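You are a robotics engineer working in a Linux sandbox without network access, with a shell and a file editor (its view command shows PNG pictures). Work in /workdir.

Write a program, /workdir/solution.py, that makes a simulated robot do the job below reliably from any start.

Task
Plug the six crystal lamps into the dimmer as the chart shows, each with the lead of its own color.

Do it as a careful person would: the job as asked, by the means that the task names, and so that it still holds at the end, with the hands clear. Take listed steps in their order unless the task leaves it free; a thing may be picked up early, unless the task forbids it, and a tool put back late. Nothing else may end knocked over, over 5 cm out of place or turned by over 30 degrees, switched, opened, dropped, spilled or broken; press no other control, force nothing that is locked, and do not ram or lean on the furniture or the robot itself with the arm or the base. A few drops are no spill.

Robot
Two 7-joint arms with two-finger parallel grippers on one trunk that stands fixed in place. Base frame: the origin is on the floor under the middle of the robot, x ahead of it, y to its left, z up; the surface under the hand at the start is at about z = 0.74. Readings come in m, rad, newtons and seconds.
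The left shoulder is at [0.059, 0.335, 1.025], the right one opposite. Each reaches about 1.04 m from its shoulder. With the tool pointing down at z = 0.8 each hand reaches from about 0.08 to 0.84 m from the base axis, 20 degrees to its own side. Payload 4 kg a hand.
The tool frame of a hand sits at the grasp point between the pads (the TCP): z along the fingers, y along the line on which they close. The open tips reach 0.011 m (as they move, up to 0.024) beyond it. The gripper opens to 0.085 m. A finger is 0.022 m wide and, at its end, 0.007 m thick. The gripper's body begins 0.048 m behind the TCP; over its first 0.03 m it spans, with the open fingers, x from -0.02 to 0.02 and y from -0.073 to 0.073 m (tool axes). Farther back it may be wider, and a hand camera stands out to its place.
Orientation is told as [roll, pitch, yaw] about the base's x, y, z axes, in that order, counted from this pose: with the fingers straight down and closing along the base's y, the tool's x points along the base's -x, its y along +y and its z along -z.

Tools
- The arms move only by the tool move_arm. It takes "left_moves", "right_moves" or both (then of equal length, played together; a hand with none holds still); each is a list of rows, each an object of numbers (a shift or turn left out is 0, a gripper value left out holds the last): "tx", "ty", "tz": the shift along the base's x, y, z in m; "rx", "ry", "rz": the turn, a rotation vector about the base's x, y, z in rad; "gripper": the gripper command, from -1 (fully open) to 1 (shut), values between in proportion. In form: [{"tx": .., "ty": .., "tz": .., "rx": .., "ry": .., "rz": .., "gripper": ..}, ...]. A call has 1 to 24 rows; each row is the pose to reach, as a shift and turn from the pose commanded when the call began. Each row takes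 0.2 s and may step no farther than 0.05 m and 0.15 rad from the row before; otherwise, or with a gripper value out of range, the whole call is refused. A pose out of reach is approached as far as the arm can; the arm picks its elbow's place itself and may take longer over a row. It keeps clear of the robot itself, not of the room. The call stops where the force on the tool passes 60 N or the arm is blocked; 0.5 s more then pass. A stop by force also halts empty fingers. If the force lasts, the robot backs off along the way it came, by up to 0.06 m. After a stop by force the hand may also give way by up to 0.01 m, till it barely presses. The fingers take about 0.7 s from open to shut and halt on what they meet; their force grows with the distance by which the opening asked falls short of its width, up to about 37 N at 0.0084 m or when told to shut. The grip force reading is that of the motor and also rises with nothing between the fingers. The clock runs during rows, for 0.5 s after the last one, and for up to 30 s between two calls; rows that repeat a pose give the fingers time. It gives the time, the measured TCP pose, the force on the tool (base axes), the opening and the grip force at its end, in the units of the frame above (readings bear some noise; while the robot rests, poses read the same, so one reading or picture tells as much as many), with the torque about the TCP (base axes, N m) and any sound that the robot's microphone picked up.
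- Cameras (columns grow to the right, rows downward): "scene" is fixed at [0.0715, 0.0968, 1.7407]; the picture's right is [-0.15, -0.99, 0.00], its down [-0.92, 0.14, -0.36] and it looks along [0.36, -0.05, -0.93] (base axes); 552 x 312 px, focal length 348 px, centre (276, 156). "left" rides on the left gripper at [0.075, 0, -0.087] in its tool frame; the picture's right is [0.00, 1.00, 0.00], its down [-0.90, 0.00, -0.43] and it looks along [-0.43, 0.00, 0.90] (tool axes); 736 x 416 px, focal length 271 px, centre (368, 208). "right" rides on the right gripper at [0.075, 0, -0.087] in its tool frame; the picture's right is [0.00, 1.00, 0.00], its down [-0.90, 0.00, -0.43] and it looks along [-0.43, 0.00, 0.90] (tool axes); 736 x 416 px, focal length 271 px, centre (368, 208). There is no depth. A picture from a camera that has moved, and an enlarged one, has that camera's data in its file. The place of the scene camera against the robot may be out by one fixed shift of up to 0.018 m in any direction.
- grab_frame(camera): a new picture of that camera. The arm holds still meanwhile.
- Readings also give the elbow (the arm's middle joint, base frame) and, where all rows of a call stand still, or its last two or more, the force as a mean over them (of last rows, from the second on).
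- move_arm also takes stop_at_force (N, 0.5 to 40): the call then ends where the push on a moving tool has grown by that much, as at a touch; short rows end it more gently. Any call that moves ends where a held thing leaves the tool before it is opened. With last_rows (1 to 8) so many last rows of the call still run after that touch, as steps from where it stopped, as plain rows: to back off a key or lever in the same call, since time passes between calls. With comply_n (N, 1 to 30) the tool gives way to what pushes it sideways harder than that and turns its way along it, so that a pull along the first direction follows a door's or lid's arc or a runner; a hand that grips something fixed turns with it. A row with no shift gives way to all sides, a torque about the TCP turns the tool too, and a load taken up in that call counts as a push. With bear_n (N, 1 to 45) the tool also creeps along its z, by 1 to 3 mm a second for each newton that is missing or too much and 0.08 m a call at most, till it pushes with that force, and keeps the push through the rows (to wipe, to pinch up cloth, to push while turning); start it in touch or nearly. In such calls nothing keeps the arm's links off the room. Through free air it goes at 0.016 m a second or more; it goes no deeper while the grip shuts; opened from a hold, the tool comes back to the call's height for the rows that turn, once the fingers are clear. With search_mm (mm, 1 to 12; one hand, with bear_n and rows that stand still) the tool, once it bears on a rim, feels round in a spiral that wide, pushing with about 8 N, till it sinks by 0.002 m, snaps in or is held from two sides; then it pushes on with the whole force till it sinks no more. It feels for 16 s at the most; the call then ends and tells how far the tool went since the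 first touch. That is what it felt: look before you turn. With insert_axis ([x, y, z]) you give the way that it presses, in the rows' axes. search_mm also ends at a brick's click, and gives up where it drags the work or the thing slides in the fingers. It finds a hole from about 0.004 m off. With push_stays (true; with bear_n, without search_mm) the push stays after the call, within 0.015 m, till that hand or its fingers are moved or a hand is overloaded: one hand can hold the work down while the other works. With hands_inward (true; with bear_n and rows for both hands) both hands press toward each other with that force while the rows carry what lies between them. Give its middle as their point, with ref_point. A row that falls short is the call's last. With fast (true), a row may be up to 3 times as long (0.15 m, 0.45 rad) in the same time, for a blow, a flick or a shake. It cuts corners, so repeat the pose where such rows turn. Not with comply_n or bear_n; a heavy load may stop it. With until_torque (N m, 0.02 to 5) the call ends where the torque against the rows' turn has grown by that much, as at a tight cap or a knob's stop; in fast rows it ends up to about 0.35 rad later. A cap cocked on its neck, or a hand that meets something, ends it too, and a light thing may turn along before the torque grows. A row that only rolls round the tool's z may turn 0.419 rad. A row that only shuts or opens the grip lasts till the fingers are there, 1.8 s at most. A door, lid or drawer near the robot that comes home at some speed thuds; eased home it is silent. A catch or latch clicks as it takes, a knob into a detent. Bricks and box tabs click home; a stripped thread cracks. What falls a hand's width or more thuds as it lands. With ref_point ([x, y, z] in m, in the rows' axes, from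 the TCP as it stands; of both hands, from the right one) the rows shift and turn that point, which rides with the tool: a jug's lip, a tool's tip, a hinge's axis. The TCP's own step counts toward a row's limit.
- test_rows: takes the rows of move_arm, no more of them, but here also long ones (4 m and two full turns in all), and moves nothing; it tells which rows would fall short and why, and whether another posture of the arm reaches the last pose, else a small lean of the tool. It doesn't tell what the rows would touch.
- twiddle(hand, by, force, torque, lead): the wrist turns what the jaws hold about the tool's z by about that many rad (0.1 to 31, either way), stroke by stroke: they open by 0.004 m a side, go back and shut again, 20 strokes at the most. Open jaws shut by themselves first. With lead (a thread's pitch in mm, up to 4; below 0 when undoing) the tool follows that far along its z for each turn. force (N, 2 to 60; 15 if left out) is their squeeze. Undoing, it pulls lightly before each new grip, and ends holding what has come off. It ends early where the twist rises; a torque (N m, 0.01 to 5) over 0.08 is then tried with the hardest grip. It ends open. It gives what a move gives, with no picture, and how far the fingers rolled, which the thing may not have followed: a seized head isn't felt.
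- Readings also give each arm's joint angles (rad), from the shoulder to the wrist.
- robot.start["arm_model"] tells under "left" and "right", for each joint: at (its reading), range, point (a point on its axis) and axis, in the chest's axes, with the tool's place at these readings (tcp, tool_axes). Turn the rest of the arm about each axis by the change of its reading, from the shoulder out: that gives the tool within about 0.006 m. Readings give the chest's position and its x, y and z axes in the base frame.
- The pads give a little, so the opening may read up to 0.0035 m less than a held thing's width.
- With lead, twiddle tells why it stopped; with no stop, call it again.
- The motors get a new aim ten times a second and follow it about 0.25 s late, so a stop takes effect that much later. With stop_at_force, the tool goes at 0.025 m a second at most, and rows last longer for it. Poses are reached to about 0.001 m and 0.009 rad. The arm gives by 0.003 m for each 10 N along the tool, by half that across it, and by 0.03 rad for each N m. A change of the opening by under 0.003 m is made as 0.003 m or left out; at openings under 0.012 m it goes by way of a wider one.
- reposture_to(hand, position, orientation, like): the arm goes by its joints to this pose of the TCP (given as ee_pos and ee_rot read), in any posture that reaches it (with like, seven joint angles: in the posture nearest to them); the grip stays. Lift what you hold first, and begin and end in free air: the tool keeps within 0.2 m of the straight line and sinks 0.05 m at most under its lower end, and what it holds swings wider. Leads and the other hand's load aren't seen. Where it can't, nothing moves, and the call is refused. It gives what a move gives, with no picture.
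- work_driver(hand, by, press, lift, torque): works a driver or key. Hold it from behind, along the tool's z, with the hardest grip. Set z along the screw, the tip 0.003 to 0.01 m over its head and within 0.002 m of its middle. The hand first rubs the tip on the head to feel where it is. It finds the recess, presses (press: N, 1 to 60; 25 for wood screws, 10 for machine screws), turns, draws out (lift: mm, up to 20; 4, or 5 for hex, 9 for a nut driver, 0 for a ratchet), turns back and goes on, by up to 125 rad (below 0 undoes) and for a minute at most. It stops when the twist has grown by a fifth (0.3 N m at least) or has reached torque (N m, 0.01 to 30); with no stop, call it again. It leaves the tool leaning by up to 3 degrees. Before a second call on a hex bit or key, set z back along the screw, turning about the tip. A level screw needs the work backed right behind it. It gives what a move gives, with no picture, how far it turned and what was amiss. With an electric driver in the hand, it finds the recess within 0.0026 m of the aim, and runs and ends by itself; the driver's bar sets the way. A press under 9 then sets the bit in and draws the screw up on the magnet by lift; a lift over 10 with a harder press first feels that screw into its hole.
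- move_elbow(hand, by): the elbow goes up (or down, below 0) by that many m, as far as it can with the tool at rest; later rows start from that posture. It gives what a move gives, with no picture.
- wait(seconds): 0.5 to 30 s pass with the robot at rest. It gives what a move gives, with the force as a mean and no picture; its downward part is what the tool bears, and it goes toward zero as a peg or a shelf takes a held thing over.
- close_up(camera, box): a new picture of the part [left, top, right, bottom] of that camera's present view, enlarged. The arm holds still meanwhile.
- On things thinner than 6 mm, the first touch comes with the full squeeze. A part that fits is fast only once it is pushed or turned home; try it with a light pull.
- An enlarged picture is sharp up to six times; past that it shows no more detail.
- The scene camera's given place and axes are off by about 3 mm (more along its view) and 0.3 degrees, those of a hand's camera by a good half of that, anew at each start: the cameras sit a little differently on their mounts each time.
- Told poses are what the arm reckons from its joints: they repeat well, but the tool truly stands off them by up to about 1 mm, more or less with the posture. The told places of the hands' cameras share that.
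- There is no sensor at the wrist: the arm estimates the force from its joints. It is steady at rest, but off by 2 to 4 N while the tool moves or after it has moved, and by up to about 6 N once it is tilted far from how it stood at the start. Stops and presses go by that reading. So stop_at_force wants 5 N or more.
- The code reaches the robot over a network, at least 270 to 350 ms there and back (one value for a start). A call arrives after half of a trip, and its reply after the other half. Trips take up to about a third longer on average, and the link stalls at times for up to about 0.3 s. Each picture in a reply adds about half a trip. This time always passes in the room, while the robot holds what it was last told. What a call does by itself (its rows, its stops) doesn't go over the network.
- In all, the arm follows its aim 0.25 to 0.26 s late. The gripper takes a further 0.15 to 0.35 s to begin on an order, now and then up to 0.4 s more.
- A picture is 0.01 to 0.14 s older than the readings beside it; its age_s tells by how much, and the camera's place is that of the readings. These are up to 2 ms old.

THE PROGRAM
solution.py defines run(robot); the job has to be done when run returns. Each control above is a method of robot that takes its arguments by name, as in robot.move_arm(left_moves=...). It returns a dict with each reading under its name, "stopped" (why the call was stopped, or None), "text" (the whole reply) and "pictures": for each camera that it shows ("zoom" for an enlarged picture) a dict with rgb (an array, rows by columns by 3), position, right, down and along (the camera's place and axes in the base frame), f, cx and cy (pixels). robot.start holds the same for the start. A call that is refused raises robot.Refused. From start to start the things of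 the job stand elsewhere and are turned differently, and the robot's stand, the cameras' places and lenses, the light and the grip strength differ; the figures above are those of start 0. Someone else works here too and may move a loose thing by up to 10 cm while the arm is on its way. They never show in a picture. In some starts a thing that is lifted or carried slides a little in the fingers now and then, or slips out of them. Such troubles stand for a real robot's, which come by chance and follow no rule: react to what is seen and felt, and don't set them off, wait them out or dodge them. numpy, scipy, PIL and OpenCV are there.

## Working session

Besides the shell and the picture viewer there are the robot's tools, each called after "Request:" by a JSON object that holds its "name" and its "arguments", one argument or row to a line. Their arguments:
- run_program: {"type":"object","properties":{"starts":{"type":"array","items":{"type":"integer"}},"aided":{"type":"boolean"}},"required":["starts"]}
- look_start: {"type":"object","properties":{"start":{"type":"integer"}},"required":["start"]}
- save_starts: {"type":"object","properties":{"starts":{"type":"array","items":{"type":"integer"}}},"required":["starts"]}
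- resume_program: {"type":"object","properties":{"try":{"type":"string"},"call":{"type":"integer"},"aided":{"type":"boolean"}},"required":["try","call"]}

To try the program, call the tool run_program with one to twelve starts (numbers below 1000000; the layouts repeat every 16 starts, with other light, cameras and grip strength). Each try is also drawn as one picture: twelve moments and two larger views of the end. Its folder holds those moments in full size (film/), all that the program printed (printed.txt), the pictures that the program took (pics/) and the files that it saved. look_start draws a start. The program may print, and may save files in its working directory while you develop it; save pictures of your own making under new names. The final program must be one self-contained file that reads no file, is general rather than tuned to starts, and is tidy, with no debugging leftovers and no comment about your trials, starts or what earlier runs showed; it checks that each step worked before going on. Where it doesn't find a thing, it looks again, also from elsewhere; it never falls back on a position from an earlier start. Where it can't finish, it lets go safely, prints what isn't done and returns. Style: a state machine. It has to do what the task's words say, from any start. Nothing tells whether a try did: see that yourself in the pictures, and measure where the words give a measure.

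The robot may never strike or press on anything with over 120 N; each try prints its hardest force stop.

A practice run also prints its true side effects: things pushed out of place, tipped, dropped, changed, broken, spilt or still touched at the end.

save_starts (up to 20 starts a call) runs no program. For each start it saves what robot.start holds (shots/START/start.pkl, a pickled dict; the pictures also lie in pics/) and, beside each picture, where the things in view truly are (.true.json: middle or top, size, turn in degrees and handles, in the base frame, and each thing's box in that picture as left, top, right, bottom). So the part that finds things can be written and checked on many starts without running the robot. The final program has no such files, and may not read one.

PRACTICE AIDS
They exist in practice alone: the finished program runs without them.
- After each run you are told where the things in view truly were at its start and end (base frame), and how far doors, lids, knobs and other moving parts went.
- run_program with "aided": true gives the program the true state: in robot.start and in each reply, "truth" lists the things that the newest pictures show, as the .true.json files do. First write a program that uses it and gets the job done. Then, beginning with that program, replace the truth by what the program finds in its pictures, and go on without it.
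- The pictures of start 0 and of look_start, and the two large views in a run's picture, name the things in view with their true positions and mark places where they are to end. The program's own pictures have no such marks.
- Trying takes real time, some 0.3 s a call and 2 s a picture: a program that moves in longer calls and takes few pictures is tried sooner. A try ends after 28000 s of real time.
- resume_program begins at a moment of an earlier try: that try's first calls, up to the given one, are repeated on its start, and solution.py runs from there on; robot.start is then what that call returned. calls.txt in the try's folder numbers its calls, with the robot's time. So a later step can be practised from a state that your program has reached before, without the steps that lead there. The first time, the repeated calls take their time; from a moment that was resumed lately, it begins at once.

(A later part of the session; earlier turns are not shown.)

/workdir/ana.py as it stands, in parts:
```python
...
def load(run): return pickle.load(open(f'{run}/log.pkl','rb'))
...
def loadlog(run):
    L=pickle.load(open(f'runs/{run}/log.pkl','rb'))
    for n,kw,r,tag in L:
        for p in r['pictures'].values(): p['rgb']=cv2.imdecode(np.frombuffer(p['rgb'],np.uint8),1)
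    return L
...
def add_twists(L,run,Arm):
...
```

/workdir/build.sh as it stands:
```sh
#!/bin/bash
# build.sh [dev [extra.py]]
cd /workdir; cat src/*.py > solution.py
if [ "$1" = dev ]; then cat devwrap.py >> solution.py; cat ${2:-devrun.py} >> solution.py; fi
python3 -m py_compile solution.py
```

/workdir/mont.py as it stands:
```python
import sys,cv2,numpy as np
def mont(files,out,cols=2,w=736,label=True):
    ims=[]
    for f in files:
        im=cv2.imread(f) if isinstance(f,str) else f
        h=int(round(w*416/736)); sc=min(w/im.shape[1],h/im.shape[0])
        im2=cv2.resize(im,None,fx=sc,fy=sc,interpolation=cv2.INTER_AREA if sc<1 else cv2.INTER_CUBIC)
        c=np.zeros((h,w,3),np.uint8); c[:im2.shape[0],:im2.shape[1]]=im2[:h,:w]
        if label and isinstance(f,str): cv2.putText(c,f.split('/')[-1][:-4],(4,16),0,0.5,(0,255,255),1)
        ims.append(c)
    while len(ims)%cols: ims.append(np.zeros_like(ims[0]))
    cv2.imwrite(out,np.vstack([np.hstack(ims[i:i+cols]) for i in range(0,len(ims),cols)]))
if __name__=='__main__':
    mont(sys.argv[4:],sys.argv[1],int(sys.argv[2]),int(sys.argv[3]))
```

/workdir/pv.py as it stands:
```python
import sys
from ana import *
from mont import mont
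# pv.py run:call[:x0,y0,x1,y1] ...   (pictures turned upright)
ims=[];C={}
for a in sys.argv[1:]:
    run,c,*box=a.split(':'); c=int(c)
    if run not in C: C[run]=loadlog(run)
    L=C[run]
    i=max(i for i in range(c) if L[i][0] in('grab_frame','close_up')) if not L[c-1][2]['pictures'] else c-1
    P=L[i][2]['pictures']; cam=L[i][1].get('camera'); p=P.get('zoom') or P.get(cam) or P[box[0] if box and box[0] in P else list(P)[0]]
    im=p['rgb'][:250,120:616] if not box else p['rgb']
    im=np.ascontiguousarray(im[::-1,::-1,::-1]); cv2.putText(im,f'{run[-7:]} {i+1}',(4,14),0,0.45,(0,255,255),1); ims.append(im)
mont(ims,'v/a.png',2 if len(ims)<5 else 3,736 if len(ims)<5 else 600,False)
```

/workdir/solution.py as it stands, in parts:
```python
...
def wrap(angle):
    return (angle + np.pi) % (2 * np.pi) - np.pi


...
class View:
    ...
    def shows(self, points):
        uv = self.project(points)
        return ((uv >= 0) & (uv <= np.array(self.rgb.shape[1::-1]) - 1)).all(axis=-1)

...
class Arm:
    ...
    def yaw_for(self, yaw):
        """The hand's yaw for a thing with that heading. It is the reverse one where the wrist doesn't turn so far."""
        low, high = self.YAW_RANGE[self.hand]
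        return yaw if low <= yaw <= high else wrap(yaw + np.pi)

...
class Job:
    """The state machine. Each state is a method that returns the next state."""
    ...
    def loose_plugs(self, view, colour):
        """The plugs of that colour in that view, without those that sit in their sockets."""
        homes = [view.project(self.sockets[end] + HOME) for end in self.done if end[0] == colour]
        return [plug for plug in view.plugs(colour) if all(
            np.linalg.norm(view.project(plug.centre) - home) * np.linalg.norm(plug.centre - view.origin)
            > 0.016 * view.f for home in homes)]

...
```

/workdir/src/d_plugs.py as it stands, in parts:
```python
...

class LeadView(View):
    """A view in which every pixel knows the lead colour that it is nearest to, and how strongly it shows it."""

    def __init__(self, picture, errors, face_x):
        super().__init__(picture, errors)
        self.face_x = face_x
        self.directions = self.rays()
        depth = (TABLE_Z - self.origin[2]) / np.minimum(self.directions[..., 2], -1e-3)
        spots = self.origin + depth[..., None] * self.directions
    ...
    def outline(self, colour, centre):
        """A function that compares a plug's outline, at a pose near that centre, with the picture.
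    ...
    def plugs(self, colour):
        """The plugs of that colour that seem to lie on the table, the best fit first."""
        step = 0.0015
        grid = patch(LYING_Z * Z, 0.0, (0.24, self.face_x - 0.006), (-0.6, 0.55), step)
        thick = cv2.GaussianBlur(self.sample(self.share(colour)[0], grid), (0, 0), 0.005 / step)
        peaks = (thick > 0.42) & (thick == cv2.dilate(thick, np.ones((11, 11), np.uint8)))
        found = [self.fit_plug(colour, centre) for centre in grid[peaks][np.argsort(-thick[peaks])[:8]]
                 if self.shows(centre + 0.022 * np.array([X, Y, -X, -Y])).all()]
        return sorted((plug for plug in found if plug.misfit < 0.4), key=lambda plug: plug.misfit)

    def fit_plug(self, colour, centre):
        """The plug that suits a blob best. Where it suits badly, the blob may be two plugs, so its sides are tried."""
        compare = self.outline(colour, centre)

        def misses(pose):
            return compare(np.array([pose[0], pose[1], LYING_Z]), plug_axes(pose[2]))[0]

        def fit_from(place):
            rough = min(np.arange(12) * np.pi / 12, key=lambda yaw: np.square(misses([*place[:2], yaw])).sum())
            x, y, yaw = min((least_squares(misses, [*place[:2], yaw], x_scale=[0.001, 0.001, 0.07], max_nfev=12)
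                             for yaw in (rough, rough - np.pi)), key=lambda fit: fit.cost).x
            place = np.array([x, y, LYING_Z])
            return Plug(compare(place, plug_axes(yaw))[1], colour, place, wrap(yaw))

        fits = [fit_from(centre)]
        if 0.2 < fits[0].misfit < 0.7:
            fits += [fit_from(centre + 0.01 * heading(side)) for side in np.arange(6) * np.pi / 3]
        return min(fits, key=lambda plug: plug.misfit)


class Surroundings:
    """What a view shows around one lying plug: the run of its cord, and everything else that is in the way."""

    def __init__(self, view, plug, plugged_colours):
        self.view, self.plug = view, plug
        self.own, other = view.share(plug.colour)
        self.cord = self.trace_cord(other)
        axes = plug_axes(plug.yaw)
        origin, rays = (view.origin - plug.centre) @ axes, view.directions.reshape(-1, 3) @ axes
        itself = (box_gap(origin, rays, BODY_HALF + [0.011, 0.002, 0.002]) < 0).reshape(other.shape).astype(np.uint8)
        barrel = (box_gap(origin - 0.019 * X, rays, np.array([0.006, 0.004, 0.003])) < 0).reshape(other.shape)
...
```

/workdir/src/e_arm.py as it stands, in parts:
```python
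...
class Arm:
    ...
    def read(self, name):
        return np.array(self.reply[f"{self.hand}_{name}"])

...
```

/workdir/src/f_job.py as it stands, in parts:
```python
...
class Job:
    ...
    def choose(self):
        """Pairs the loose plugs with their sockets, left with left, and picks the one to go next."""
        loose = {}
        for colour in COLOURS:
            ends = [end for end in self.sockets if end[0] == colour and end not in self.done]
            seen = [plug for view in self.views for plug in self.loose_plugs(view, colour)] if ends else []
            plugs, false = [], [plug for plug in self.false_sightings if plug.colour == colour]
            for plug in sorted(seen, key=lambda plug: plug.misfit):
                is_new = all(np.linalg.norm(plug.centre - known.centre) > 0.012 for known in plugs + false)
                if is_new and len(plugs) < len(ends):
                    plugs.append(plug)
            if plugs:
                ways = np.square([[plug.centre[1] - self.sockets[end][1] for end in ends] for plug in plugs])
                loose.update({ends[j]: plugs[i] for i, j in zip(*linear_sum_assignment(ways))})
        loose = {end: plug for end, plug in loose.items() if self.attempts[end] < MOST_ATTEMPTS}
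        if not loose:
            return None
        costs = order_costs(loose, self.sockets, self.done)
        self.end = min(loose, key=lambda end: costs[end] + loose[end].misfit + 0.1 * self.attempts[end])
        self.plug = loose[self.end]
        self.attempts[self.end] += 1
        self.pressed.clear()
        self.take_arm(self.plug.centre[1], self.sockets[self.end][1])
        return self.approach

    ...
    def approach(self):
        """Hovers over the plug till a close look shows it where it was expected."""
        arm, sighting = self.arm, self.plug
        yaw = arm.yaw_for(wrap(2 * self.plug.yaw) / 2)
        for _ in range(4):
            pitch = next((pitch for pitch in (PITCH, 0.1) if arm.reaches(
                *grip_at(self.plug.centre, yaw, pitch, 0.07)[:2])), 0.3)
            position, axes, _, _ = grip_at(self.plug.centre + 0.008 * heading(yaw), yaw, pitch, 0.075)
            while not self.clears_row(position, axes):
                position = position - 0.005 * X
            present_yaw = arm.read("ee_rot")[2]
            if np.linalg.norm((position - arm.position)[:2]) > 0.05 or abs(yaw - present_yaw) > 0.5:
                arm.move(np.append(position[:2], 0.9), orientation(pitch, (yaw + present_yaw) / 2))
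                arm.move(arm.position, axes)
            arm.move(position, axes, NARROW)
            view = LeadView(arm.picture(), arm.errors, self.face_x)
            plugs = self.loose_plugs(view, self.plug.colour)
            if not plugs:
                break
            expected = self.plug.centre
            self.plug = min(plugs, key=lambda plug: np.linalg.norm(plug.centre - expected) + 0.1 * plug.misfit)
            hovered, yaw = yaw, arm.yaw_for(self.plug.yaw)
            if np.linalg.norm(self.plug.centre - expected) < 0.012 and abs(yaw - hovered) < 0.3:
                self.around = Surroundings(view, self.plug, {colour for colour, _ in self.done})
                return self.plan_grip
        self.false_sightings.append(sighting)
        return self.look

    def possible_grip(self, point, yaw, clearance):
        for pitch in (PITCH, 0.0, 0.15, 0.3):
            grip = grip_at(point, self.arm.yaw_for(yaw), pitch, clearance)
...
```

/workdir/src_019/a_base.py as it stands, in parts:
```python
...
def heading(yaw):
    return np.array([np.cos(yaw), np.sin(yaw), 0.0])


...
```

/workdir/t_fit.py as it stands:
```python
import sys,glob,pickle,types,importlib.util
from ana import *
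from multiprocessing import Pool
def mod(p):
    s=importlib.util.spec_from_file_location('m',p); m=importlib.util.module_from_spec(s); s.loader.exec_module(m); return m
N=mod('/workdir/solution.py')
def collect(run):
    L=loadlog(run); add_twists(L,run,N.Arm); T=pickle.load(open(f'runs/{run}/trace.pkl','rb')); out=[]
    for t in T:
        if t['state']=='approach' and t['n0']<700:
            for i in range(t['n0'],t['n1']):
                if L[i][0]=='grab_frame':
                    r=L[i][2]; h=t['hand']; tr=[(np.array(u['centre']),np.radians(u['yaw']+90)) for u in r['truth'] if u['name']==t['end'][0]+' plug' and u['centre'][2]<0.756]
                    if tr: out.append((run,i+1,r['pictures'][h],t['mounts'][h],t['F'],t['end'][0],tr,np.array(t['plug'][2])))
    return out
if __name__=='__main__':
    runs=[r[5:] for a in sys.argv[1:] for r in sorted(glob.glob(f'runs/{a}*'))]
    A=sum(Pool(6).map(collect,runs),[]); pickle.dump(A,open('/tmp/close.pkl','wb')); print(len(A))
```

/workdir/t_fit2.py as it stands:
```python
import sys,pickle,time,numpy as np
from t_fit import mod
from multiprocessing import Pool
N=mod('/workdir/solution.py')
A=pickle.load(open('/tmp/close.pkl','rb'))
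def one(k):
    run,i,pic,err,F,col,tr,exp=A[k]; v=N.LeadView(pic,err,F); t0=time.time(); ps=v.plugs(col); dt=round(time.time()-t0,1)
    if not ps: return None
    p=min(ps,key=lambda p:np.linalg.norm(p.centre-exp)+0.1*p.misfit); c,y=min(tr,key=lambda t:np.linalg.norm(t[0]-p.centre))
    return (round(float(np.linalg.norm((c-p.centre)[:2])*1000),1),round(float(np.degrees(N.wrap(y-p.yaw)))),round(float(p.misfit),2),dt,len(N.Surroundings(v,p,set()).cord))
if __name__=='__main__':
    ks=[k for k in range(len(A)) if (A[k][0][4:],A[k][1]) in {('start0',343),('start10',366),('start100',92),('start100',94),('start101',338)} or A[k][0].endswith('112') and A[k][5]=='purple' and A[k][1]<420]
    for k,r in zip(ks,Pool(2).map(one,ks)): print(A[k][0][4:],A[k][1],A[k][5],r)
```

```bash
cd /workdir && export OMP_NUM_THREADS=1 OPENBLAS_NUM_THREADS=1 && python3 - <<'E'
import re
p='src/d_plugs.py'; s=open(p).read()
s=s.replace("""            fits += [fit_from(centre + 0.01 * heading(side)) for side in np.arange(6) * np.pi / 3]
""","""            fits += [fit_from(centre + (0.01 if side % 2 else 0.006) * heading(side * np.pi / 6)) for side in range(12)]
""")
open(p,'w').write(s)
E
./build.sh; time python3 t_fit2.py
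```

```text
start0 343 purple (0.7, 6, 0.17, 2.4, 29)
start10 366 purple (5.4, -1, 0.13, 0.2, 20)
start100 92 green (1.5, 2, 0.12, 3.8, 18)
start100 94 green (1.4, 1, 0.14, 0.2, 19)
start101 338 green (1.1, 1, 0.18, 0.2, 19)
start112 140 purple (1.7, 5, 0.19, 2.3, 26)
start112 214 purple (1.5, 2, 0.22, 2.3, 19)
start112 218 purple (2.2, 9, 0.2, 2.4, 28)
start112 222 purple (1.3, 1, 0.21, 2.4, 18)
start112 226 purple (2.3, 9, 0.2, 2.5, 28)
start112 313 purple None
start112 344 purple (3.8, 10, 0.25, 2.5, 23)
start112 348 purple (2.1, 1, 0.21, 2.4, 18)
start112 352 purple (3.3, 9, 0.21, 2.5, 28)
start112 356 purple (2.1, 1, 0.2, 2.5, 18)
start112 404 purple (1.9, 2, 0.22, 2.4, 19)
start112 408 purple (3.2, 9, 0.21, 2.5, 28)
start112 412 purple (2.1, 1, 0.21, 2.6, 18)
start112 416 purple (2.9, 9, 0.21, 2.5, 28)
real	0m21.598s
user	0m40.863s
sys	0m0.961s
```

```bash
cd /workdir && python3 pv.py 024_start112:140 024_start112:214 024_start112:218 024_start112:348 && python3 tr.py -v 024_start112 | head -40
```

```text
== runs/024_start112 calls 1412 t 2171 done 10 F 0.5467 mid -0.009
 find_row:8 measure_row:28 read_plan:6
42 green-l L (-0.059,-0.067) y-0.2 m0.09 ap1 y-0.2 m0.05 g@51 12.8 insert@58 [-4.4 0.4 -0. ] [0.8 0.1 0.7]S
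65 pink-l R (-0.084,0.032) y-0.3 m0.07 ap1 y-0.3 m0.07 g@74 13.2 insert@81 [ 0.5 -0.5 0.3]S
88 yellow-l L (-0.078,0.383) y0.4 m0.09 ap1 y0.4 m0.07 g@96 12.8 insert@103 [-0.4 0.6 -0.1]S
109 pink-p L (-0.059,0.104) y0.4 m0.07 ap1 y0.4 m0.05 g@117 12.8 insert@124 [-4.2 0.  0.3] [0.7 0. 0.5]S
132 purple-p L (-0.125,-0.006) y-0.2 m0.35 ap1 y-0.2 m0.35 LOST
140 yellow-p L (-0.053,0.318) y0.7 m0.09 ap1 y0.7 m0.06 g@148 12.8 insert@155 [-5.1 0.4 0.1] [ 0. -0.2 0.6]S
162 green-p R (-0.077,-0.107) y-0.9 m0.10 ap1 y-0.9 m0.06 g@170 13.2 insert@177 [-5.5 -0.3 0. ] [-0.2 -0.1 0.6]S
184 white-p R (-0.173,-0.137) y0.3 m0.08 ap1 y0.3 m0.08 g@192 12.8 insert@199 [ 0.5 -0.1 -0. ]S
206 purple-p L (-0.111,-0.012) y-0.8 m0.10 ap4 y-1.0 m0.21 LOST
226 blue-p R (-0.081,-0.273) y0.4 m0.06 ap1 y0.4 m0.04 g@232 12.8 insert@239 [-0.5 -0.1 0. ]S
245 blue-l R (-0.070,-0.296) y-0.9 m0.06 ap1 y-1.0 m0.06 g@253 13.2 insert@260 [-4. -0.4 -0.7] [-0.4 -0.3 0.4]S
267 white-l R (-0.125,-0.195) y-0.9 m0.11 ap1 y-0.9 m0.11 TOW@275
282 white-l R (-0.150,-0.186) y-0.8 m0.10 ap1 y-0.8 m0.11 g@290 12.8 insert@297 [-4. -0.4 0.2] [ 0.4 -0.4 0.3]S
304 purple-p R (-0.142,-0.115) y1.6 m0.29 ap1 y1.6 m0.29 LOST
 SEARCH@318 ap4 y-0.1 m0.28 LOST
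 SEARCH@360
check@382 pul:0.92,0 pup:0.88,0 yel:0.18,0 yep:0.11,0 grl:0.14,0 grp:0.1,0 pil:0.18,0 pip:0.16,0 bll:0.05,0 blp:0.15,0 whl:0.14,0 whp:0.1,0
398 purple-l L (-0.111,-0.012) y-0.9 m0.09 ap4 y-1.0 m0.23 LOST
416 purple-l L (-0.120,-0.021) y-2.9 m0.35 ap4 y-0.1 m0.29 LOST
436 purple-l L (-0.142,-0.115) y1.6 m0.31 ap1 y1.6 m0.31 LOST
 SEARCH@450
check@472 pul:0.93,0 pup:0.88,0 yel:0.19,0 yep:0.1,0 grl:0.15,0 grp:0.1,0 pil:0.18,0 pip:0.14,0 bll:0.06,0 blp:0.12,0 whl:0.14,0 whp:0.1,0
488 purple-p L (-0.111,-0.012) y-0.9 m0.10 ap4 y-1.0 m0.22 LOST
 SEARCH@510 ap4 y-0.1 m0.29 LOST
 SEARCH@552
check@574 pul:0.91,0 pup:0.88,0 yel:0.21,0 yep:0.1,0 grl:0.14,0 grp:0.1,0 pil:0.17,0 pip:0.16,0 bll:0.05,0 blp:0.16,0 whl:0.14,0 whp:0.09,0
590 purple-l L (-0.111,-0.012) y-0.9 m0.10 ap4 y-1.0 m0.21 LOST
608 purple-p R (-0.142,-0.115) y1.6 m0.31 ap1 y1.6 m0.31 LOST
 SEARCH@622 ap4 y-0.1 m0.29 LOST
 SEARCH@664
check@686 pul:0.93,0 pup:0.88,0 yel:0.17,0 yep:0.11,0 grl:0.14,0 grp:0.09,0 pil:0.18,0 pip:0.16,0 bll:0.05,0 blp:0.15,0 whl:0.15,0 whp:0.1,0
702 purple-l L (-0.111,-0.012) y-0.9 m0.10 ap4 y-1.0 m0.22 LOST
720 purple-p R (-0.142,-0.115) y1.6 m0.38 ap1 y1.6 m0.38 LOST
 SEARCH@734 ap4 y-0.1 m0.28 LOST
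 SEARCH@776
check@798 pul:0.91,0 pup:0.88,0 yel:0.18,0 yep:0.1,0 grl:0.15,0 grp:0.1,0 pil:0.18,0 pip:0.15,0 bll:0.05,0 blp:0.13,0 whl:0.12,0 whp:0.09,0
814 purple-l L (-0.111,-0.012) y-0.9 m0.10 ap4 y-1.0 m0.22 LOST
832 purple-p R (-0.141,-0.115) y1.6 m0.31 ap1 y1.6 m0.31 LOST
```

View /workdir/v/a.png

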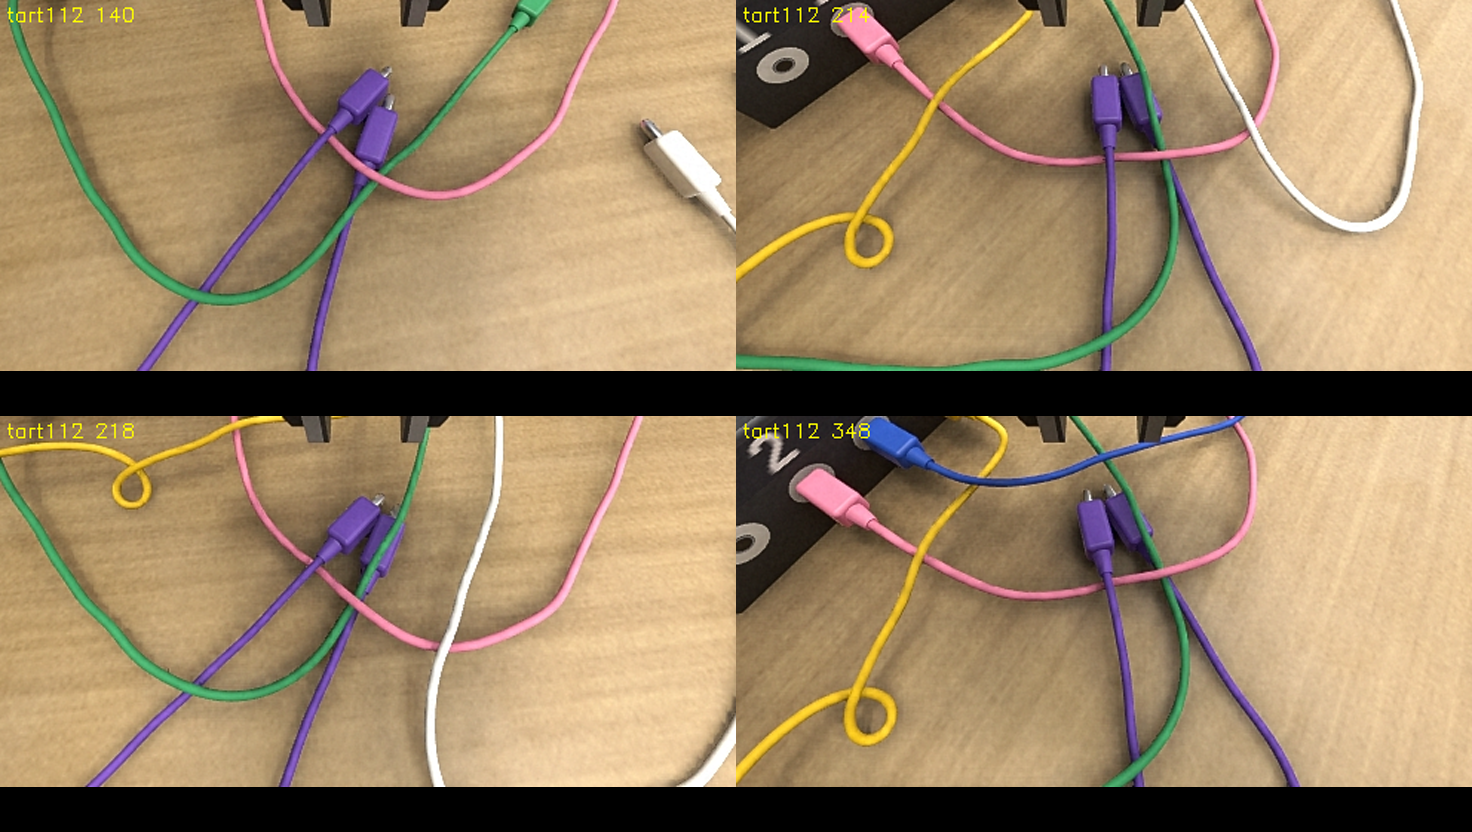

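```bash
cd /workdir && export OMP_NUM_THREADS=1 OPENBLAS_NUM_THREADS=1 && python3 - <<'E'
p='src/d_plugs.py'; s=open(p).read()
old=s[s.index("        found = [self.fit_plug(colour"):s.index("        compare = self.outline(colour, centre)\n\n        def misses(pose)")]
new='''        found = [plug for centre in grid[peaks][np.argsort(-thick[peaks])[:8]]
                 if self.shows(centre + 0.022 * np.array([X, Y, -X, -Y])).all() for plug in self.fits(colour, centre)]
        return distinct([plug for plug in found if plug.misfit < 0.4])

    def fits(self, colour, centre):
        """The plugs that suit a blob. Where one at its middle suits badly it may be two, so its sides are tried too."""
'''
s=s.replace(old,new)
old=s[s.index("        fits = [fit_from(centre)]"):s.index("\n\nclass Surroundings")]
new='''        middle = fit_from(centre)
        sides = range(12) if 0.2 < middle.misfit < 0.7 else ()
        return [middle] + [fit_from(centre + (0.006, 0.01)[side % 2] * heading(side * np.pi / 6)) for side in sides]
'''
s=s.replace(old,new)
s=s.replace('''class LeadView(View):''','''def distinct(plugs, known=()):
    """Those plugs, the best fit first, less each that would lie in the place of a better one or of a known one."""
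    kept = []
    for plug in sorted(plugs, key=lambda plug: plug.misfit):
        if all(np.linalg.norm(plug.centre - other.centre) > 0.012 for other in (*kept, *known)):
            kept.append(plug)
    return kept


class LeadView(View):''')
open(p,'w').write(s)
p='src/f_job.py'; s=open(p).read()
old=s[s.index("            plugs, false = [], [plug"):s.index("            if plugs:\n                ways")]
new='''            plugs = distinct(seen, [plug for plug in self.false_sightings if plug.colour == colour])[:len(ends)]
'''
s=s.replace(old,new)
s=s.replace('''        """Hovers over the plug till a close look shows it where it was expected."""
''','''        """Hovers over the plug till a close look shows it where it was expected. If the looks disagree, it is towed."""
''')
s=s.replace('''            hovered, yaw = yaw, arm.yaw_for(self.plug.yaw)
            if np.linalg.norm(self.plug.centre - expected) < 0.012 and abs(yaw - hovered) < 0.3:
                self.around = Surroundings(view, self.plug, {colour for colour, _ in self.done})
                return self.plan_grip
        self.false_sightings.append(sighting)
        return self.look
''','''            self.around = Surroundings(view, self.plug, {colour for colour, _ in self.done})
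            hovered, yaw = yaw, arm.yaw_for(self.plug.yaw)
            if np.linalg.norm(self.plug.centre - expected) < 0.012 and abs(yaw - hovered) < 0.3:
                return self.plan_grip
        self.false_sightings.append(sighting)
        return self.tow if plugs else self.look
''')
open(p,'w').write(s)
E
./build.sh; awk 'length>120' solution.py; time python3 t_fit2.py
```

```text
start0 343 purple (0.7, 6, 0.17, 2.6, 29)
start10 366 purple (5.4, -1, 0.13, 0.2, 20)
start100 92 green (1.5, 2, 0.12, 4.1, 18)
start100 94 green (1.4, 1, 0.14, 0.2, 19)
start101 338 green (1.1, 1, 0.18, 0.2, 19)
start112 140 purple (1.7, 5, 0.19, 2.6, 26)
start112 214 purple (1.5, 2, 0.22, 2.6, 19)
start112 218 purple (2.2, 9, 0.2, 2.7, 28)
start112 222 purple (1.3, 1, 0.21, 2.6, 18)
start112 226 purple (2.3, 9, 0.2, 2.7, 28)
start112 313 purple None
start112 344 purple (3.8, 10, 0.25, 2.5, 23)
start112 348 purple (2.1, 1, 0.21, 2.6, 18)
start112 352 purple (3.3, 9, 0.21, 2.6, 28)
start112 356 purple (2.1, 1, 0.2, 2.6, 18)
start112 404 purple (1.9, 2, 0.22, 2.5, 19)
start112 408 purple (3.2, 9, 0.21, 2.6, 28)
start112 412 purple (2.1, 1, 0.21, 2.7, 18)
start112 416 purple (2.9, 9, 0.21, 2.6, 28)
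real	0m23.904s
user	0m43.814s
sys	0m0.882s
```

```bash
cd /workdir && export OMP_NUM_THREADS=1 OPENBLAS_NUM_THREADS=1 && cat > t_look.py <<'E'
import sys,glob,pickle,types,time
from ana import *
from t_fit import mod
from multiprocessing import Pool
N=mod('/workdir/solution.py'); O=mod('/workdir/old_sol.py')
def seen(M,pics,t,done):
    j=types.SimpleNamespace(sockets=t['sockets'],done=done); views=[M.LeadView(p,t['mounts'][h],t['F']) for h,p in pics]; out={}
    for c in M.COLOURS:
        ends=[e for e in t['sockets'] if e[0]==c and e not in done]
        if ends: out[c]=N.distinct([p for v in views for p in M.Job.loose_plugs(j,v,c)])[:len(ends)]
    return out
def one(run):
    L=loadlog(run); add_twists(L,run,N.Arm); T=pickle.load(open(f'runs/{run}/trace.pkl','rb')); out=[]; n=0; to=tn=0
    for k,t in enumerate([t for t in T if t['state']=='look' and t['n0']<500][STEP::3]):
        idx=[i for i in range(t['n0'],t['n1']) if L[i][0]=='grab_frame']
        if len(idx)!=2: continue
        pics=[(L[i][1]['camera'],L[i][2]['pictures'][L[i][1]['camera']]) for i in idx]
        t0=time.time(); a=seen(O,pics,t,t['done']); t1=time.time(); b=seen(N,pics,t,t['done']); to+=t1-t0; tn+=time.time()-t1; n+=1
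        tr=[u for i in idx for u in L[i][2].get('truth',[]) if u['name'].endswith('plug') and u['centre'][2]<0.762]
        for c in a:
            same=len(a[c])==len(b[c]) and all(any(np.linalg.norm(p.centre-q.centre)<0.004 and abs(N.wrap(p.yaw-q.yaw))<0.3 for q in b[c]) for p in a[c])
            if not same:
                f=lambda ps:' '.join('(%.3f,%.3f,y%.1f,m%.2f)'%(*p.centre[:2],p.yaw,p.misfit) for p in ps)
                out.append(f"{run} {idx[0]+1} {c}\n   old {f(a[c])}\n   new {f(b[c])}\n   tru "+' '.join(sorted({'(%.3f,%.3f,y%.1f)'%(*u['centre'][:2],N.wrap(np.radians(u['yaw']+90))) for u in tr if u['name']==c+' plug'})))
    return out,n,to,tn
STEP=1
if __name__=='__main__':
    runs=[r[5:] for a in sys.argv[1:] for r in sorted(glob.glob(f'runs/{a}*'))]
    R=Pool(2).map(one,runs,1)
    for r in R:
        for l in r[0]: print(l)
    print(np.sum([r[1:] for r in R],axis=0))
E
python3 - <<'E'
s=open('/workdir/solution.py').read().replace("sides = range(12) if 0.2 < middle.misfit < 0.7 else ()","sides = ()")
open('/workdir/old_sol.py','w').write(s)
E
time python3 t_look.py 020_ 024_
```

```text
Still running in the background as job /tmp/bash_jobs.1000/2150452a925a (pid 6756).
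```

```bash
cd /workdir; J=/tmp/bash_jobs.1000/2150452a925a; cat $J/rc 2>/dev/null; cat $J/stdout | head -120; cat $J/stderr | tail; ps aux | grep t_look | head
```

```text
agent     6899  0.0  0.0   4320  2620 ?        S    04:49   0:00 grep t_look
```

```bash
J=/tmp/bash_jobs.1000/2150452a925a; for i in $(seq 56); do [ -f $J/rc ] && break; sleep 10; done; cat $J/stdout | head -150; cat $J/stderr | tail
```

```text
024_start112 135 purple
   old (0.421,-0.006,y-0.2,m0.35)
   new (0.422,-0.007,y-0.2,m0.33) (0.410,0.011,y-1.0,m0.38)
   tru (0.408,-0.008,y-0.5) (0.429,-0.005,y-0.8)
024_start112 185 purple
   old (0.436,-0.012,y-0.8,m0.10)
   new (0.436,-0.012,y-0.8,m0.10) (0.388,-0.006,y-0.5,m0.40)
   tru (0.426,-0.027,y-0.5) (0.437,-0.015,y-0.8)
[ 115.          271.13395905 2091.29275227]

real	20m27.325s
user	39m2.638s
sys	0m11.398s
```

```bash
cd /workdir && export OMP_NUM_THREADS=1 OPENBLAS_NUM_THREADS=1 && python3 - <<'E'
p='src/d_plugs.py'; s=open(p).read()
s=s.replace('''        """The plugs that suit a blob. Where one at its middle suits badly it may be two, so its sides are tried too."""
''','''        """The plugs that suit a blob. A near blob that one plug suits badly may be two, so its sides are tried too."""
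''')
s=s.replace("        sides = range(12) if 0.2 < middle.misfit < 0.7 else ()\n","        sides = range(12) if 0.2 < middle.misfit < 0.7 and np.linalg.norm(centre - self.origin) < 0.3 else ()\n")
open(p,'w').write(s)
E
./build.sh; awk 'length>120' solution.py; ./build.sh dev
```

```text
(no output)
```

Request:
{"name": "run_program", "arguments": {
  "starts": [112,128,144,133,120,121,122,123],
  "aided": true
}}

```text
start 112: the program ran to its end; ended at 949 s after 495 calls; force stops 0; side effects: none; picture: runs/025_start112/film.png
truly, at the start (base frame, m): yellow lead middle [0.374, 0.312, 0.743]; yellow plug middle [0.468, 0.384, 0.746], turned -69.0 degrees; yellow plug middle [0.492, 0.32, 0.746], turned -69.0 degrees; purple lead middle [0.259, 0.116, 0.741]; purple plug middle [0.377, 0.118, 0.747], turned -106.0 degrees; purple plug middle [0.358, 0.052, 0.746], turned -106.0 degrees; pink lead middle [0.365, 0.099, 0.743]; pink plug middle [0.483, 0.097, 0.746], turned -107.0 degrees; pink plug middle [0.462, 0.032, 0.746], turned -108.0 degrees; green lead middle [0.37, -0.08, 0.743]; green plug middle [0.474, -0.135, 0.746], turned -101.0 degrees; green plug middle [0.488, -0.068, 0.746], turned -101.0 degrees; white lead middle [0.273, -0.199, 0.742]; white plug middle [0.391, -0.203, 0.746], turned -75.0 degrees; white plug middle [0.373, -0.138, 0.746], turned -75.0 degrees; blue lead middle [0.378, -0.352, 0.743]
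truly, at the end (base frame, m): yellow lead middle [0.482, 0.111, 0.765]; yellow plug middle [0.533, 0.255, 0.77], turned -89.0 degrees; yellow plug middle [0.533, -0.026, 0.769], turned -91.0 degrees; purple lead middle [0.455, 0.21, 0.756]; purple plug middle [0.533, 0.072, 0.77], turned 92.0 degrees; pink lead middle [0.435, -0.063, 0.752]; pink plug middle [0.534, 0.04, 0.77], turned -90.0 degrees; pink plug middle [0.534, -0.175, 0.77], turned -90.0 degrees; green lead middle [0.434, 0.048, 0.752]; green plug middle [0.533, -0.059, 0.769], turned -91.0 degrees; green plug middle [0.534, 0.155, 0.77], turned -90.0 degrees; white lead middle [0.449, -0.233, 0.754]; white plug middle [0.534, -0.375, 0.77], turned -90.0 degrees; white plug middle [0.534, -0.092, 0.77], turned -90.0 degrees; blue lead middle [0.449, -0.134, 0.755]; blue plug middle [0.534, -0.275, 0.77], turned -90.0 degrees

start 128: the program ran to its end; ended at 1029 s after 536 calls; force stops 0; side effects: none; picture: runs/025_start128/film.png
truly, at the start (base frame, m): yellow lead middle [0.375, 0.312, 0.743]; yellow plug middle [0.468, 0.383, 0.746], turned -69.0 degrees; yellow plug middle [0.492, 0.32, 0.746], turned -69.0 degrees; purple lead middle [0.259, 0.116, 0.741]; purple plug middle [0.377, 0.117, 0.747], turned -106.0 degrees; purple plug middle [0.358, 0.052, 0.746], turned -106.0 degrees; pink lead middle [0.365, 0.099, 0.743]; pink plug middle [0.483, 0.097, 0.746], turned -107.0 degrees; pink plug middle [0.462, 0.032, 0.746], turned -108.0 degrees; green lead middle [0.37, -0.08, 0.743]; green plug middle [0.474, -0.135, 0.746], turned -101.0 degrees; green plug middle [0.488, -0.068, 0.746], turned -101.0 degrees; white lead middle [0.273, -0.199, 0.742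]; white plug middle [0.39, -0.203, 0.746], turned -75.0 degrees; white plug middle [0.373, -0.138, 0.746], turned -75.0 degrees; blue lead middle [0.377, -0.352, 0.743]
truly, at the end (base frame, m): yellow lead middle [0.448, 0.115, 0.757]; yellow plug middle [0.534, 0.255, 0.77], turned -90.0 degrees; yellow plug middle [0.534, -0.026, 0.77], turned -91.0 degrees; purple lead middle [0.453, 0.211, 0.753]; purple plug middle [0.533, 0.072, 0.769], turned -90.0 degrees; pink lead middle [0.435, -0.061, 0.753]; pink plug middle [0.534, 0.039, 0.77], turned -90.0 degrees; pink plug middle [0.534, -0.175, 0.77], turned -90.0 degrees; green lead middle [0.434, 0.054, 0.753]; green plug middle [0.533, -0.059, 0.769], turned -91.0 degrees; green plug middle [0.533, 0.155, 0.769], turned -90.0 degrees; white lead middle [0.449, -0.234, 0.754]; white plug middle [0.534, -0.375, 0.77], turned -91.0 degrees; white plug middle [0.534, -0.093, 0.77], turned -90.0 degrees; blue lead middle [0.449, -0.135, 0.756]; blue plug middle [0.534, -0.275, 0.77], turned -90.0 degrees

start 144: the program ran to its end; ended at 3232 s after 1842 calls; force stops 1, the hardest at 108 N; side effects: none; picture: runs/025_start144/film.png
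truly, at the start (base frame, m): yellow lead middle [0.374, 0.312, 0.743]; yellow plug middle [0.468, 0.384, 0.746], turned -69.0 degrees; yellow plug middle [0.492, 0.32, 0.746], turned -69.0 degrees; purple lead middle [0.259, 0.116, 0.741]; purple plug middle [0.377, 0.118, 0.747], turned -106.0 degrees; purple plug middle [0.358, 0.052, 0.746], turned -106.0 degrees; pink lead middle [0.365, 0.099, 0.743]; pink plug middle [0.483, 0.097, 0.746], turned -107.0 degrees; pink plug middle [0.462, 0.032, 0.746], turned -108.0 degrees; green lead middle [0.37, -0.08, 0.743]; green plug middle [0.474, -0.135, 0.746], turned -101.0 degrees; green plug middle [0.488, -0.068, 0.746], turned -101.0 degrees; white lead middle [0.273, -0.199, 0.742]; white plug middle [0.391, -0.203, 0.746], turned -75.0 degrees; white plug middle [0.373, -0.138, 0.746], turned -75.0 degrees; blue lead middle [0.378, -0.352, 0.743]
truly, at the end (base frame, m): yellow lead middle [0.462, 0.106, 0.759]; yellow plug middle [0.533, 0.255, 0.77], turned -89.0 degrees; yellow plug middle [0.533, -0.026, 0.77], turned -91.0 degrees; purple lead middle [0.461, 0.193, 0.753]; purple plug middle [0.533, 0.355, 0.77], turned -88.0 degrees; purple plug middle [0.478, 0.092, 0.752], turned -77.0 degrees; pink lead middle [0.446, -0.042, 0.754]; pink plug middle [0.532, 0.04, 0.77], turned -91.0 degrees; pink plug middle [0.534, -0.174, 0.77], turned -91.0 degrees; green lead middle [0.433, 0.05, 0.752]; green plug middle [0.532, -0.059, 0.769], turned -91.0 degrees; green plug middle [0.533, 0.155, 0.769], turned -89.0 degrees; white lead middle [0.449, -0.233, 0.754]; white plug middle [0.534, -0.374, 0.77], turned -91.0 degrees; white plug middle [0.534, -0.093, 0.77], turned -89.0 degrees; blue lead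 middle [0.448, -0.135, 0.758]
Not done: the purple lead isn't in its port.

start 133: the program ran to its end; ended at 865 s after 461 calls; force stops 0; side effects: none; picture: runs/025_start133/film.png
truly, at the start (base frame, m): yellow lead middle [0.393, 0.306, 0.743]; yellow plug middle [0.505, 0.343, 0.746], turned -89.0 degrees; yellow plug middle [0.507, 0.275, 0.746], turned -89.0 degrees; purple lead middle [0.318, 0.11, 0.744]; purple plug middle [0.404, 0.192, 0.746], turned -63.0 degrees; purple plug middle [0.434, 0.132, 0.746], turned -65.0 degrees; pink lead middle [0.321, 0.056, 0.744]; pink plug middle [0.439, 0.056, 0.746], turned -105.0 degrees; pink plug middle [0.419, -0.009, 0.746], turned -106.0 degrees; green lead middle [0.386, 0.001, 0.743]; green plug middle [0.494, -0.047, 0.746], turned -97.0 degrees; green plug middle [0.502, 0.02, 0.746], turned -97.0 degrees; white lead middle [0.36, -0.21, 0.743]; white plug middle [0.476, -0.192, 0.746], turned -65.0 degrees; white plug middle [0.447, -0.131, 0.746], turned -65.0 degrees; blue lead middle [0.339, -0.37, 0.743]
truly, at the end (base frame, m): yellow lead middle [0.449, 0.113, 0.755]; yellow plug middle [0.533, 0.255, 0.77], turned -90.0 degrees; yellow plug middle [0.534, -0.026, 0.77], turned -91.0 degrees; purple lead middle [0.451, 0.207, 0.751]; purple plug middle [0.533, 0.355, 0.769], turned -89.0 degrees; purple plug middle [0.533, 0.073, 0.769], turned -90.0 degrees; pink lead middle [0.433, -0.067, 0.754]; pink plug middle [0.534, 0.04, 0.77], turned -90.0 degrees; pink plug middle [0.534, -0.175, 0.769], turned -90.0 degrees; green lead middle [0.435, 0.037, 0.752]; green plug middle [0.533, -0.059, 0.769], turned -90.0 degrees; green plug middle [0.533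, 0.155, 0.769], turned -90.0 degrees; white lead middle [0.453, -0.224, 0.754]; white plug middle [0.534, -0.375, 0.77], turned -90.0 degrees; white plug middle [0.533, -0.092, 0.77], turned -90.0 degrees; blue lead middle [0.459, -0.156, 0.76]

start 120: the program ran to its end; ended at 812 s after 425 calls; force stops 0; side effects: none; picture: runs/025_start120/film.png
truly, at the start (base frame, m): yellow lead middle [0.348, 0.347, 0.743]; yellow plug middle [0.46, 0.383, 0.746], turned -89.0 degrees; yellow plug middle [0.461, 0.315, 0.746], turned -89.0 degrees; purple lead middle [0.304, 0.081, 0.743]; purple plug middle [0.409, 0.136, 0.746], turned -79.0 degrees; purple plug middle [0.422, 0.069, 0.746], turned -79.0 degrees; pink lead middle [0.384, 0.103, 0.748]; pink plug middle [0.498, 0.111, 0.746], turned -102.0 degrees; pink plug middle [0.484, 0.045, 0.746], turned -102.0 degrees; green lead middle [0.343, -0.05, 0.743]; green plug middle [0.45, -0.1, 0.746], turned -99.0 degrees; green plug middle [0.46, -0.033, 0.746], turned -98.0 degrees; white lead middle [0.309, -0.142, 0.743]; white plug middle [0.396, -0.221, 0.746], turned -116.0 degrees; white plug middle [0.426, -0.16, 0.746], turned -116.0 degrees; blue lead middle [0.329, -0.321, 0.743]
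truly, at the end (base frame, m): yellow lead middle [0.449, 0.115, 0.755]; yellow plug middle [0.533, 0.255, 0.769], turned -89.0 degrees; yellow plug middle [0.534, -0.026, 0.77], turned -91.0 degrees; purple lead middle [0.45, 0.213, 0.754]; purple plug middle [0.533, 0.355, 0.77], turned -90.0 degrees; purple plug middle [0.534, 0.073, 0.77], turned -90.0 degrees; pink lead middle [0.441, -0.044, 0.755]; pink plug middle [0.534, 0.04, 0.77], turned -90.0 degrees; pink plug middle [0.534, -0.175, 0.769], turned -90.0 degrees; green lead middle [0.442, 0.025, 0.755]; green plug middle [0.533, -0.059, 0.769], turned -90.0 degrees; green plug middle [0.534, 0.155, 0.77], turned -89.0 degrees; white lead middle [0.45, -0.233, 0.753]; white plug middle [0.534, -0.375, 0.77], turned -91.0 degrees; white plug middle [0.534, -0.092, 0.77], turned -90.0 degrees; blue lead middle [0.449, -0.133, 0.757]

start 121: the program ran to its end; ended at 803 s after 423 calls; force stops 0; side effects: none; picture: runs/025_start121/film.png
truly, at the start (base frame, m): yellow lead middle [0.376, 0.336, 0.743]; yellow plug middle [0.483, 0.385, 0.746], turned -82.0 degrees; yellow plug middle [0.492, 0.317, 0.746], turned -82.0 degrees; purple lead middle [0.348, 0.175, 0.744]; purple plug middle [0.436, 0.251, 0.746], turned -61.0 degrees; purple plug middle [0.467, 0.19, 0.746], turned -69.0 degrees; pink lead middle [0.368, 0.116, 0.744]; pink plug middle [0.485, 0.124, 0.746], turned -104.0 degrees; pink plug middle [0.471, 0.056, 0.746], turned -100.0 degrees; green lead middle [0.355, -0.004, 0.743]; green plug middle [0.443, -0.082, 0.746], turned -115.0 degrees; green plug middle [0.472, -0.02, 0.746], turned -115.0 degrees; white lead middle [0.317, -0.193, 0.743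]; white plug middle [0.426, -0.238, 0.746], turned -96.0 degrees; white plug middle [0.433, -0.17, 0.746], turned -96.0 degrees; blue lead middle [0.344, -0.283, 0.743]
truly, at the end (base frame, m): yellow lead middle [0.454, 0.122, 0.754]; yellow plug middle [0.534, 0.255, 0.77], turned -90.0 degrees; yellow plug middle [0.534, -0.026, 0.769], turned -90.0 degrees; purple lead middle [0.465, 0.192, 0.759]; purple plug middle [0.534, 0.072, 0.769], turned -90.0 degrees; pink lead middle [0.449, -0.037, 0.756]; pink plug middle [0.534, 0.04, 0.77], turned -91.0 degrees; pink plug middle [0.534, -0.175, 0.77], turned -90.0 degrees; green lead middle [0.443, 0.029, 0.754]; green plug middle [0.534, -0.06, 0.77], turned -89.0 degrees; green plug middle [0.533, 0.155, 0.77], turned -90.0 degrees; white lead middle [0.45, -0.234, 0.753]; white plug middle [0.534, -0.375, 0.77], turned -90.0 degrees; white plug middle [0.534, -0.093, 0.77], turned -90.0 degrees; blue lead middle [0.449, -0.135, 0.756]; blue plug middle [0.534, -0.275, 0.77], turned -90.0 degrees

start 122: the program ran to its end; ended at 844 s after 458 calls; force stops 0; side effects: none; picture: runs/025_start122/film.png
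truly, at the start (base frame, m): yellow lead middle [0.273, 0.336, 0.743]; yellow plug middle [0.389, 0.359, 0.746], turned -95.0 degrees; yellow plug middle [0.382, 0.291, 0.746], turned -95.0 degrees; purple lead middle [0.328, 0.255, 0.743]; purple plug middle [0.45, 0.253, 0.746], turned -115.0 degrees; purple plug middle [0.421, 0.192, 0.746], turned -115.0 degrees; pink lead middle [0.273, 0.077, 0.743]; pink plug middle [0.392, 0.081, 0.746], turned -94.0 degrees; pink plug middle [0.375, 0.033, 0.746], turned -98.0 degrees; green lead middle [0.335, -0.034, 0.743]; green plug middle [0.418, -0.118, 0.746], turned -119.0 degrees; green plug middle [0.452, -0.058, 0.746], turned -118.0 degrees; white lead middle [0.327, -0.252, 0.743]; white plug middle [0.446, -0.25, 0.746], turned -77.0 degrees; white plug middle [0.424, -0.188, 0.746], turned -68.0 degrees; blue lead middle [0.308, -0.391, 0.743]
truly, at the end (base frame, m): yellow lead middle [0.4, 0.115, 0.756]; yellow plug middle [0.484, 0.255, 0.77], turned -90.0 degrees; yellow plug middle [0.484, -0.026, 0.77], turned -89.0 degrees; purple lead middle [0.4, 0.212, 0.754]; purple plug middle [0.483, 0.355, 0.77], turned -90.0 degrees; purple plug middle [0.484, 0.073, 0.77], turned -90.0 degrees; pink lead middle [0.395, -0.048, 0.755]; pink plug middle [0.484, 0.04, 0.77], turned -90.0 degrees; pink plug middle [0.484, -0.175, 0.77], turned -90.0 degrees; green lead middle [0.395, 0.021, 0.754]; green plug middle [0.484, -0.059, 0.77], turned -90.0 degrees; green plug middle [0.483, 0.155, 0.769], turned -91.0 degrees; white lead middle [0.4, -0.233, 0.754]; white plug middle [0.484, -0.375, 0.77], turned -89.0 degrees; white plug middle [0.484, -0.092, 0.77], turned -90.0 degrees; blue lead middle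 [0.401, -0.137, 0.753]

start 123: the program ran to its end; ended at 809 s after 440 calls; force stops 0; side effects: none; picture: runs/025_start123/film.png
truly, at the start (base frame, m): yellow lead middle [0.262, 0.215, 0.742]; yellow plug middle [0.378, 0.24, 0.746], turned -94.0 degrees; yellow plug middle [0.371, 0.174, 0.746], turned -97.0 degrees; purple lead middle [0.345, 0.186, 0.743]; purple plug middle [0.458, 0.221, 0.746], turned -89.0 degrees; purple plug middle [0.458, 0.153, 0.746], turned -89.0 degrees; pink lead middle [0.346, 0.083, 0.743]; pink plug middle [0.464, 0.076, 0.746], turned -110.0 degrees; pink plug middle [0.441, 0.012, 0.746], turned -110.0 degrees; green lead middle [0.333, -0.07, 0.743]; green plug middle [0.439, -0.123, 0.746], turned -100.0 degrees; green plug middle [0.45, -0.056, 0.746], turned -100.0 degrees; white lead middle [0.269, -0.097, 0.743]; white plug middle [0.375, -0.148, 0.746], turned -99.0 degrees; white plug middle [0.386, -0.081, 0.746], turned -99.0 degrees; blue lead middle [0.383, -0.387, 0.743]
truly, at the end (base frame, m): yellow lead middle [0.449, 0.113, 0.757]; yellow plug middle [0.534, 0.255, 0.77], turned -90.0 degrees; yellow plug middle [0.534, -0.027, 0.77], turned -90.0 degrees; purple lead middle [0.449, 0.213, 0.752]; purple plug middle [0.533, 0.073, 0.769], turned -90.0 degrees; pink lead middle [0.434, -0.062, 0.753]; pink plug middle [0.534, 0.039, 0.77], turned -90.0 degrees; pink plug middle [0.534, -0.175, 0.77], turned -90.0 degrees; green lead middle [0.434, 0.046, 0.752]; green plug middle [0.533, -0.06, 0.769], turned -90.0 degrees; green plug middle [0.534, 0.155, 0.77], turned -90.0 degrees; white lead middle [0.449, -0.233, 0.753]; white plug middle [0.534, -0.375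, 0.77], turned -90.0 degrees; white plug middle [0.534, -0.093, 0.77], turned -90.0 degrees; blue lead middle [0.45, -0.134, 0.753]; blue plug middle [0.534, -0.275, 0.77], turned -90.0 degrees
```

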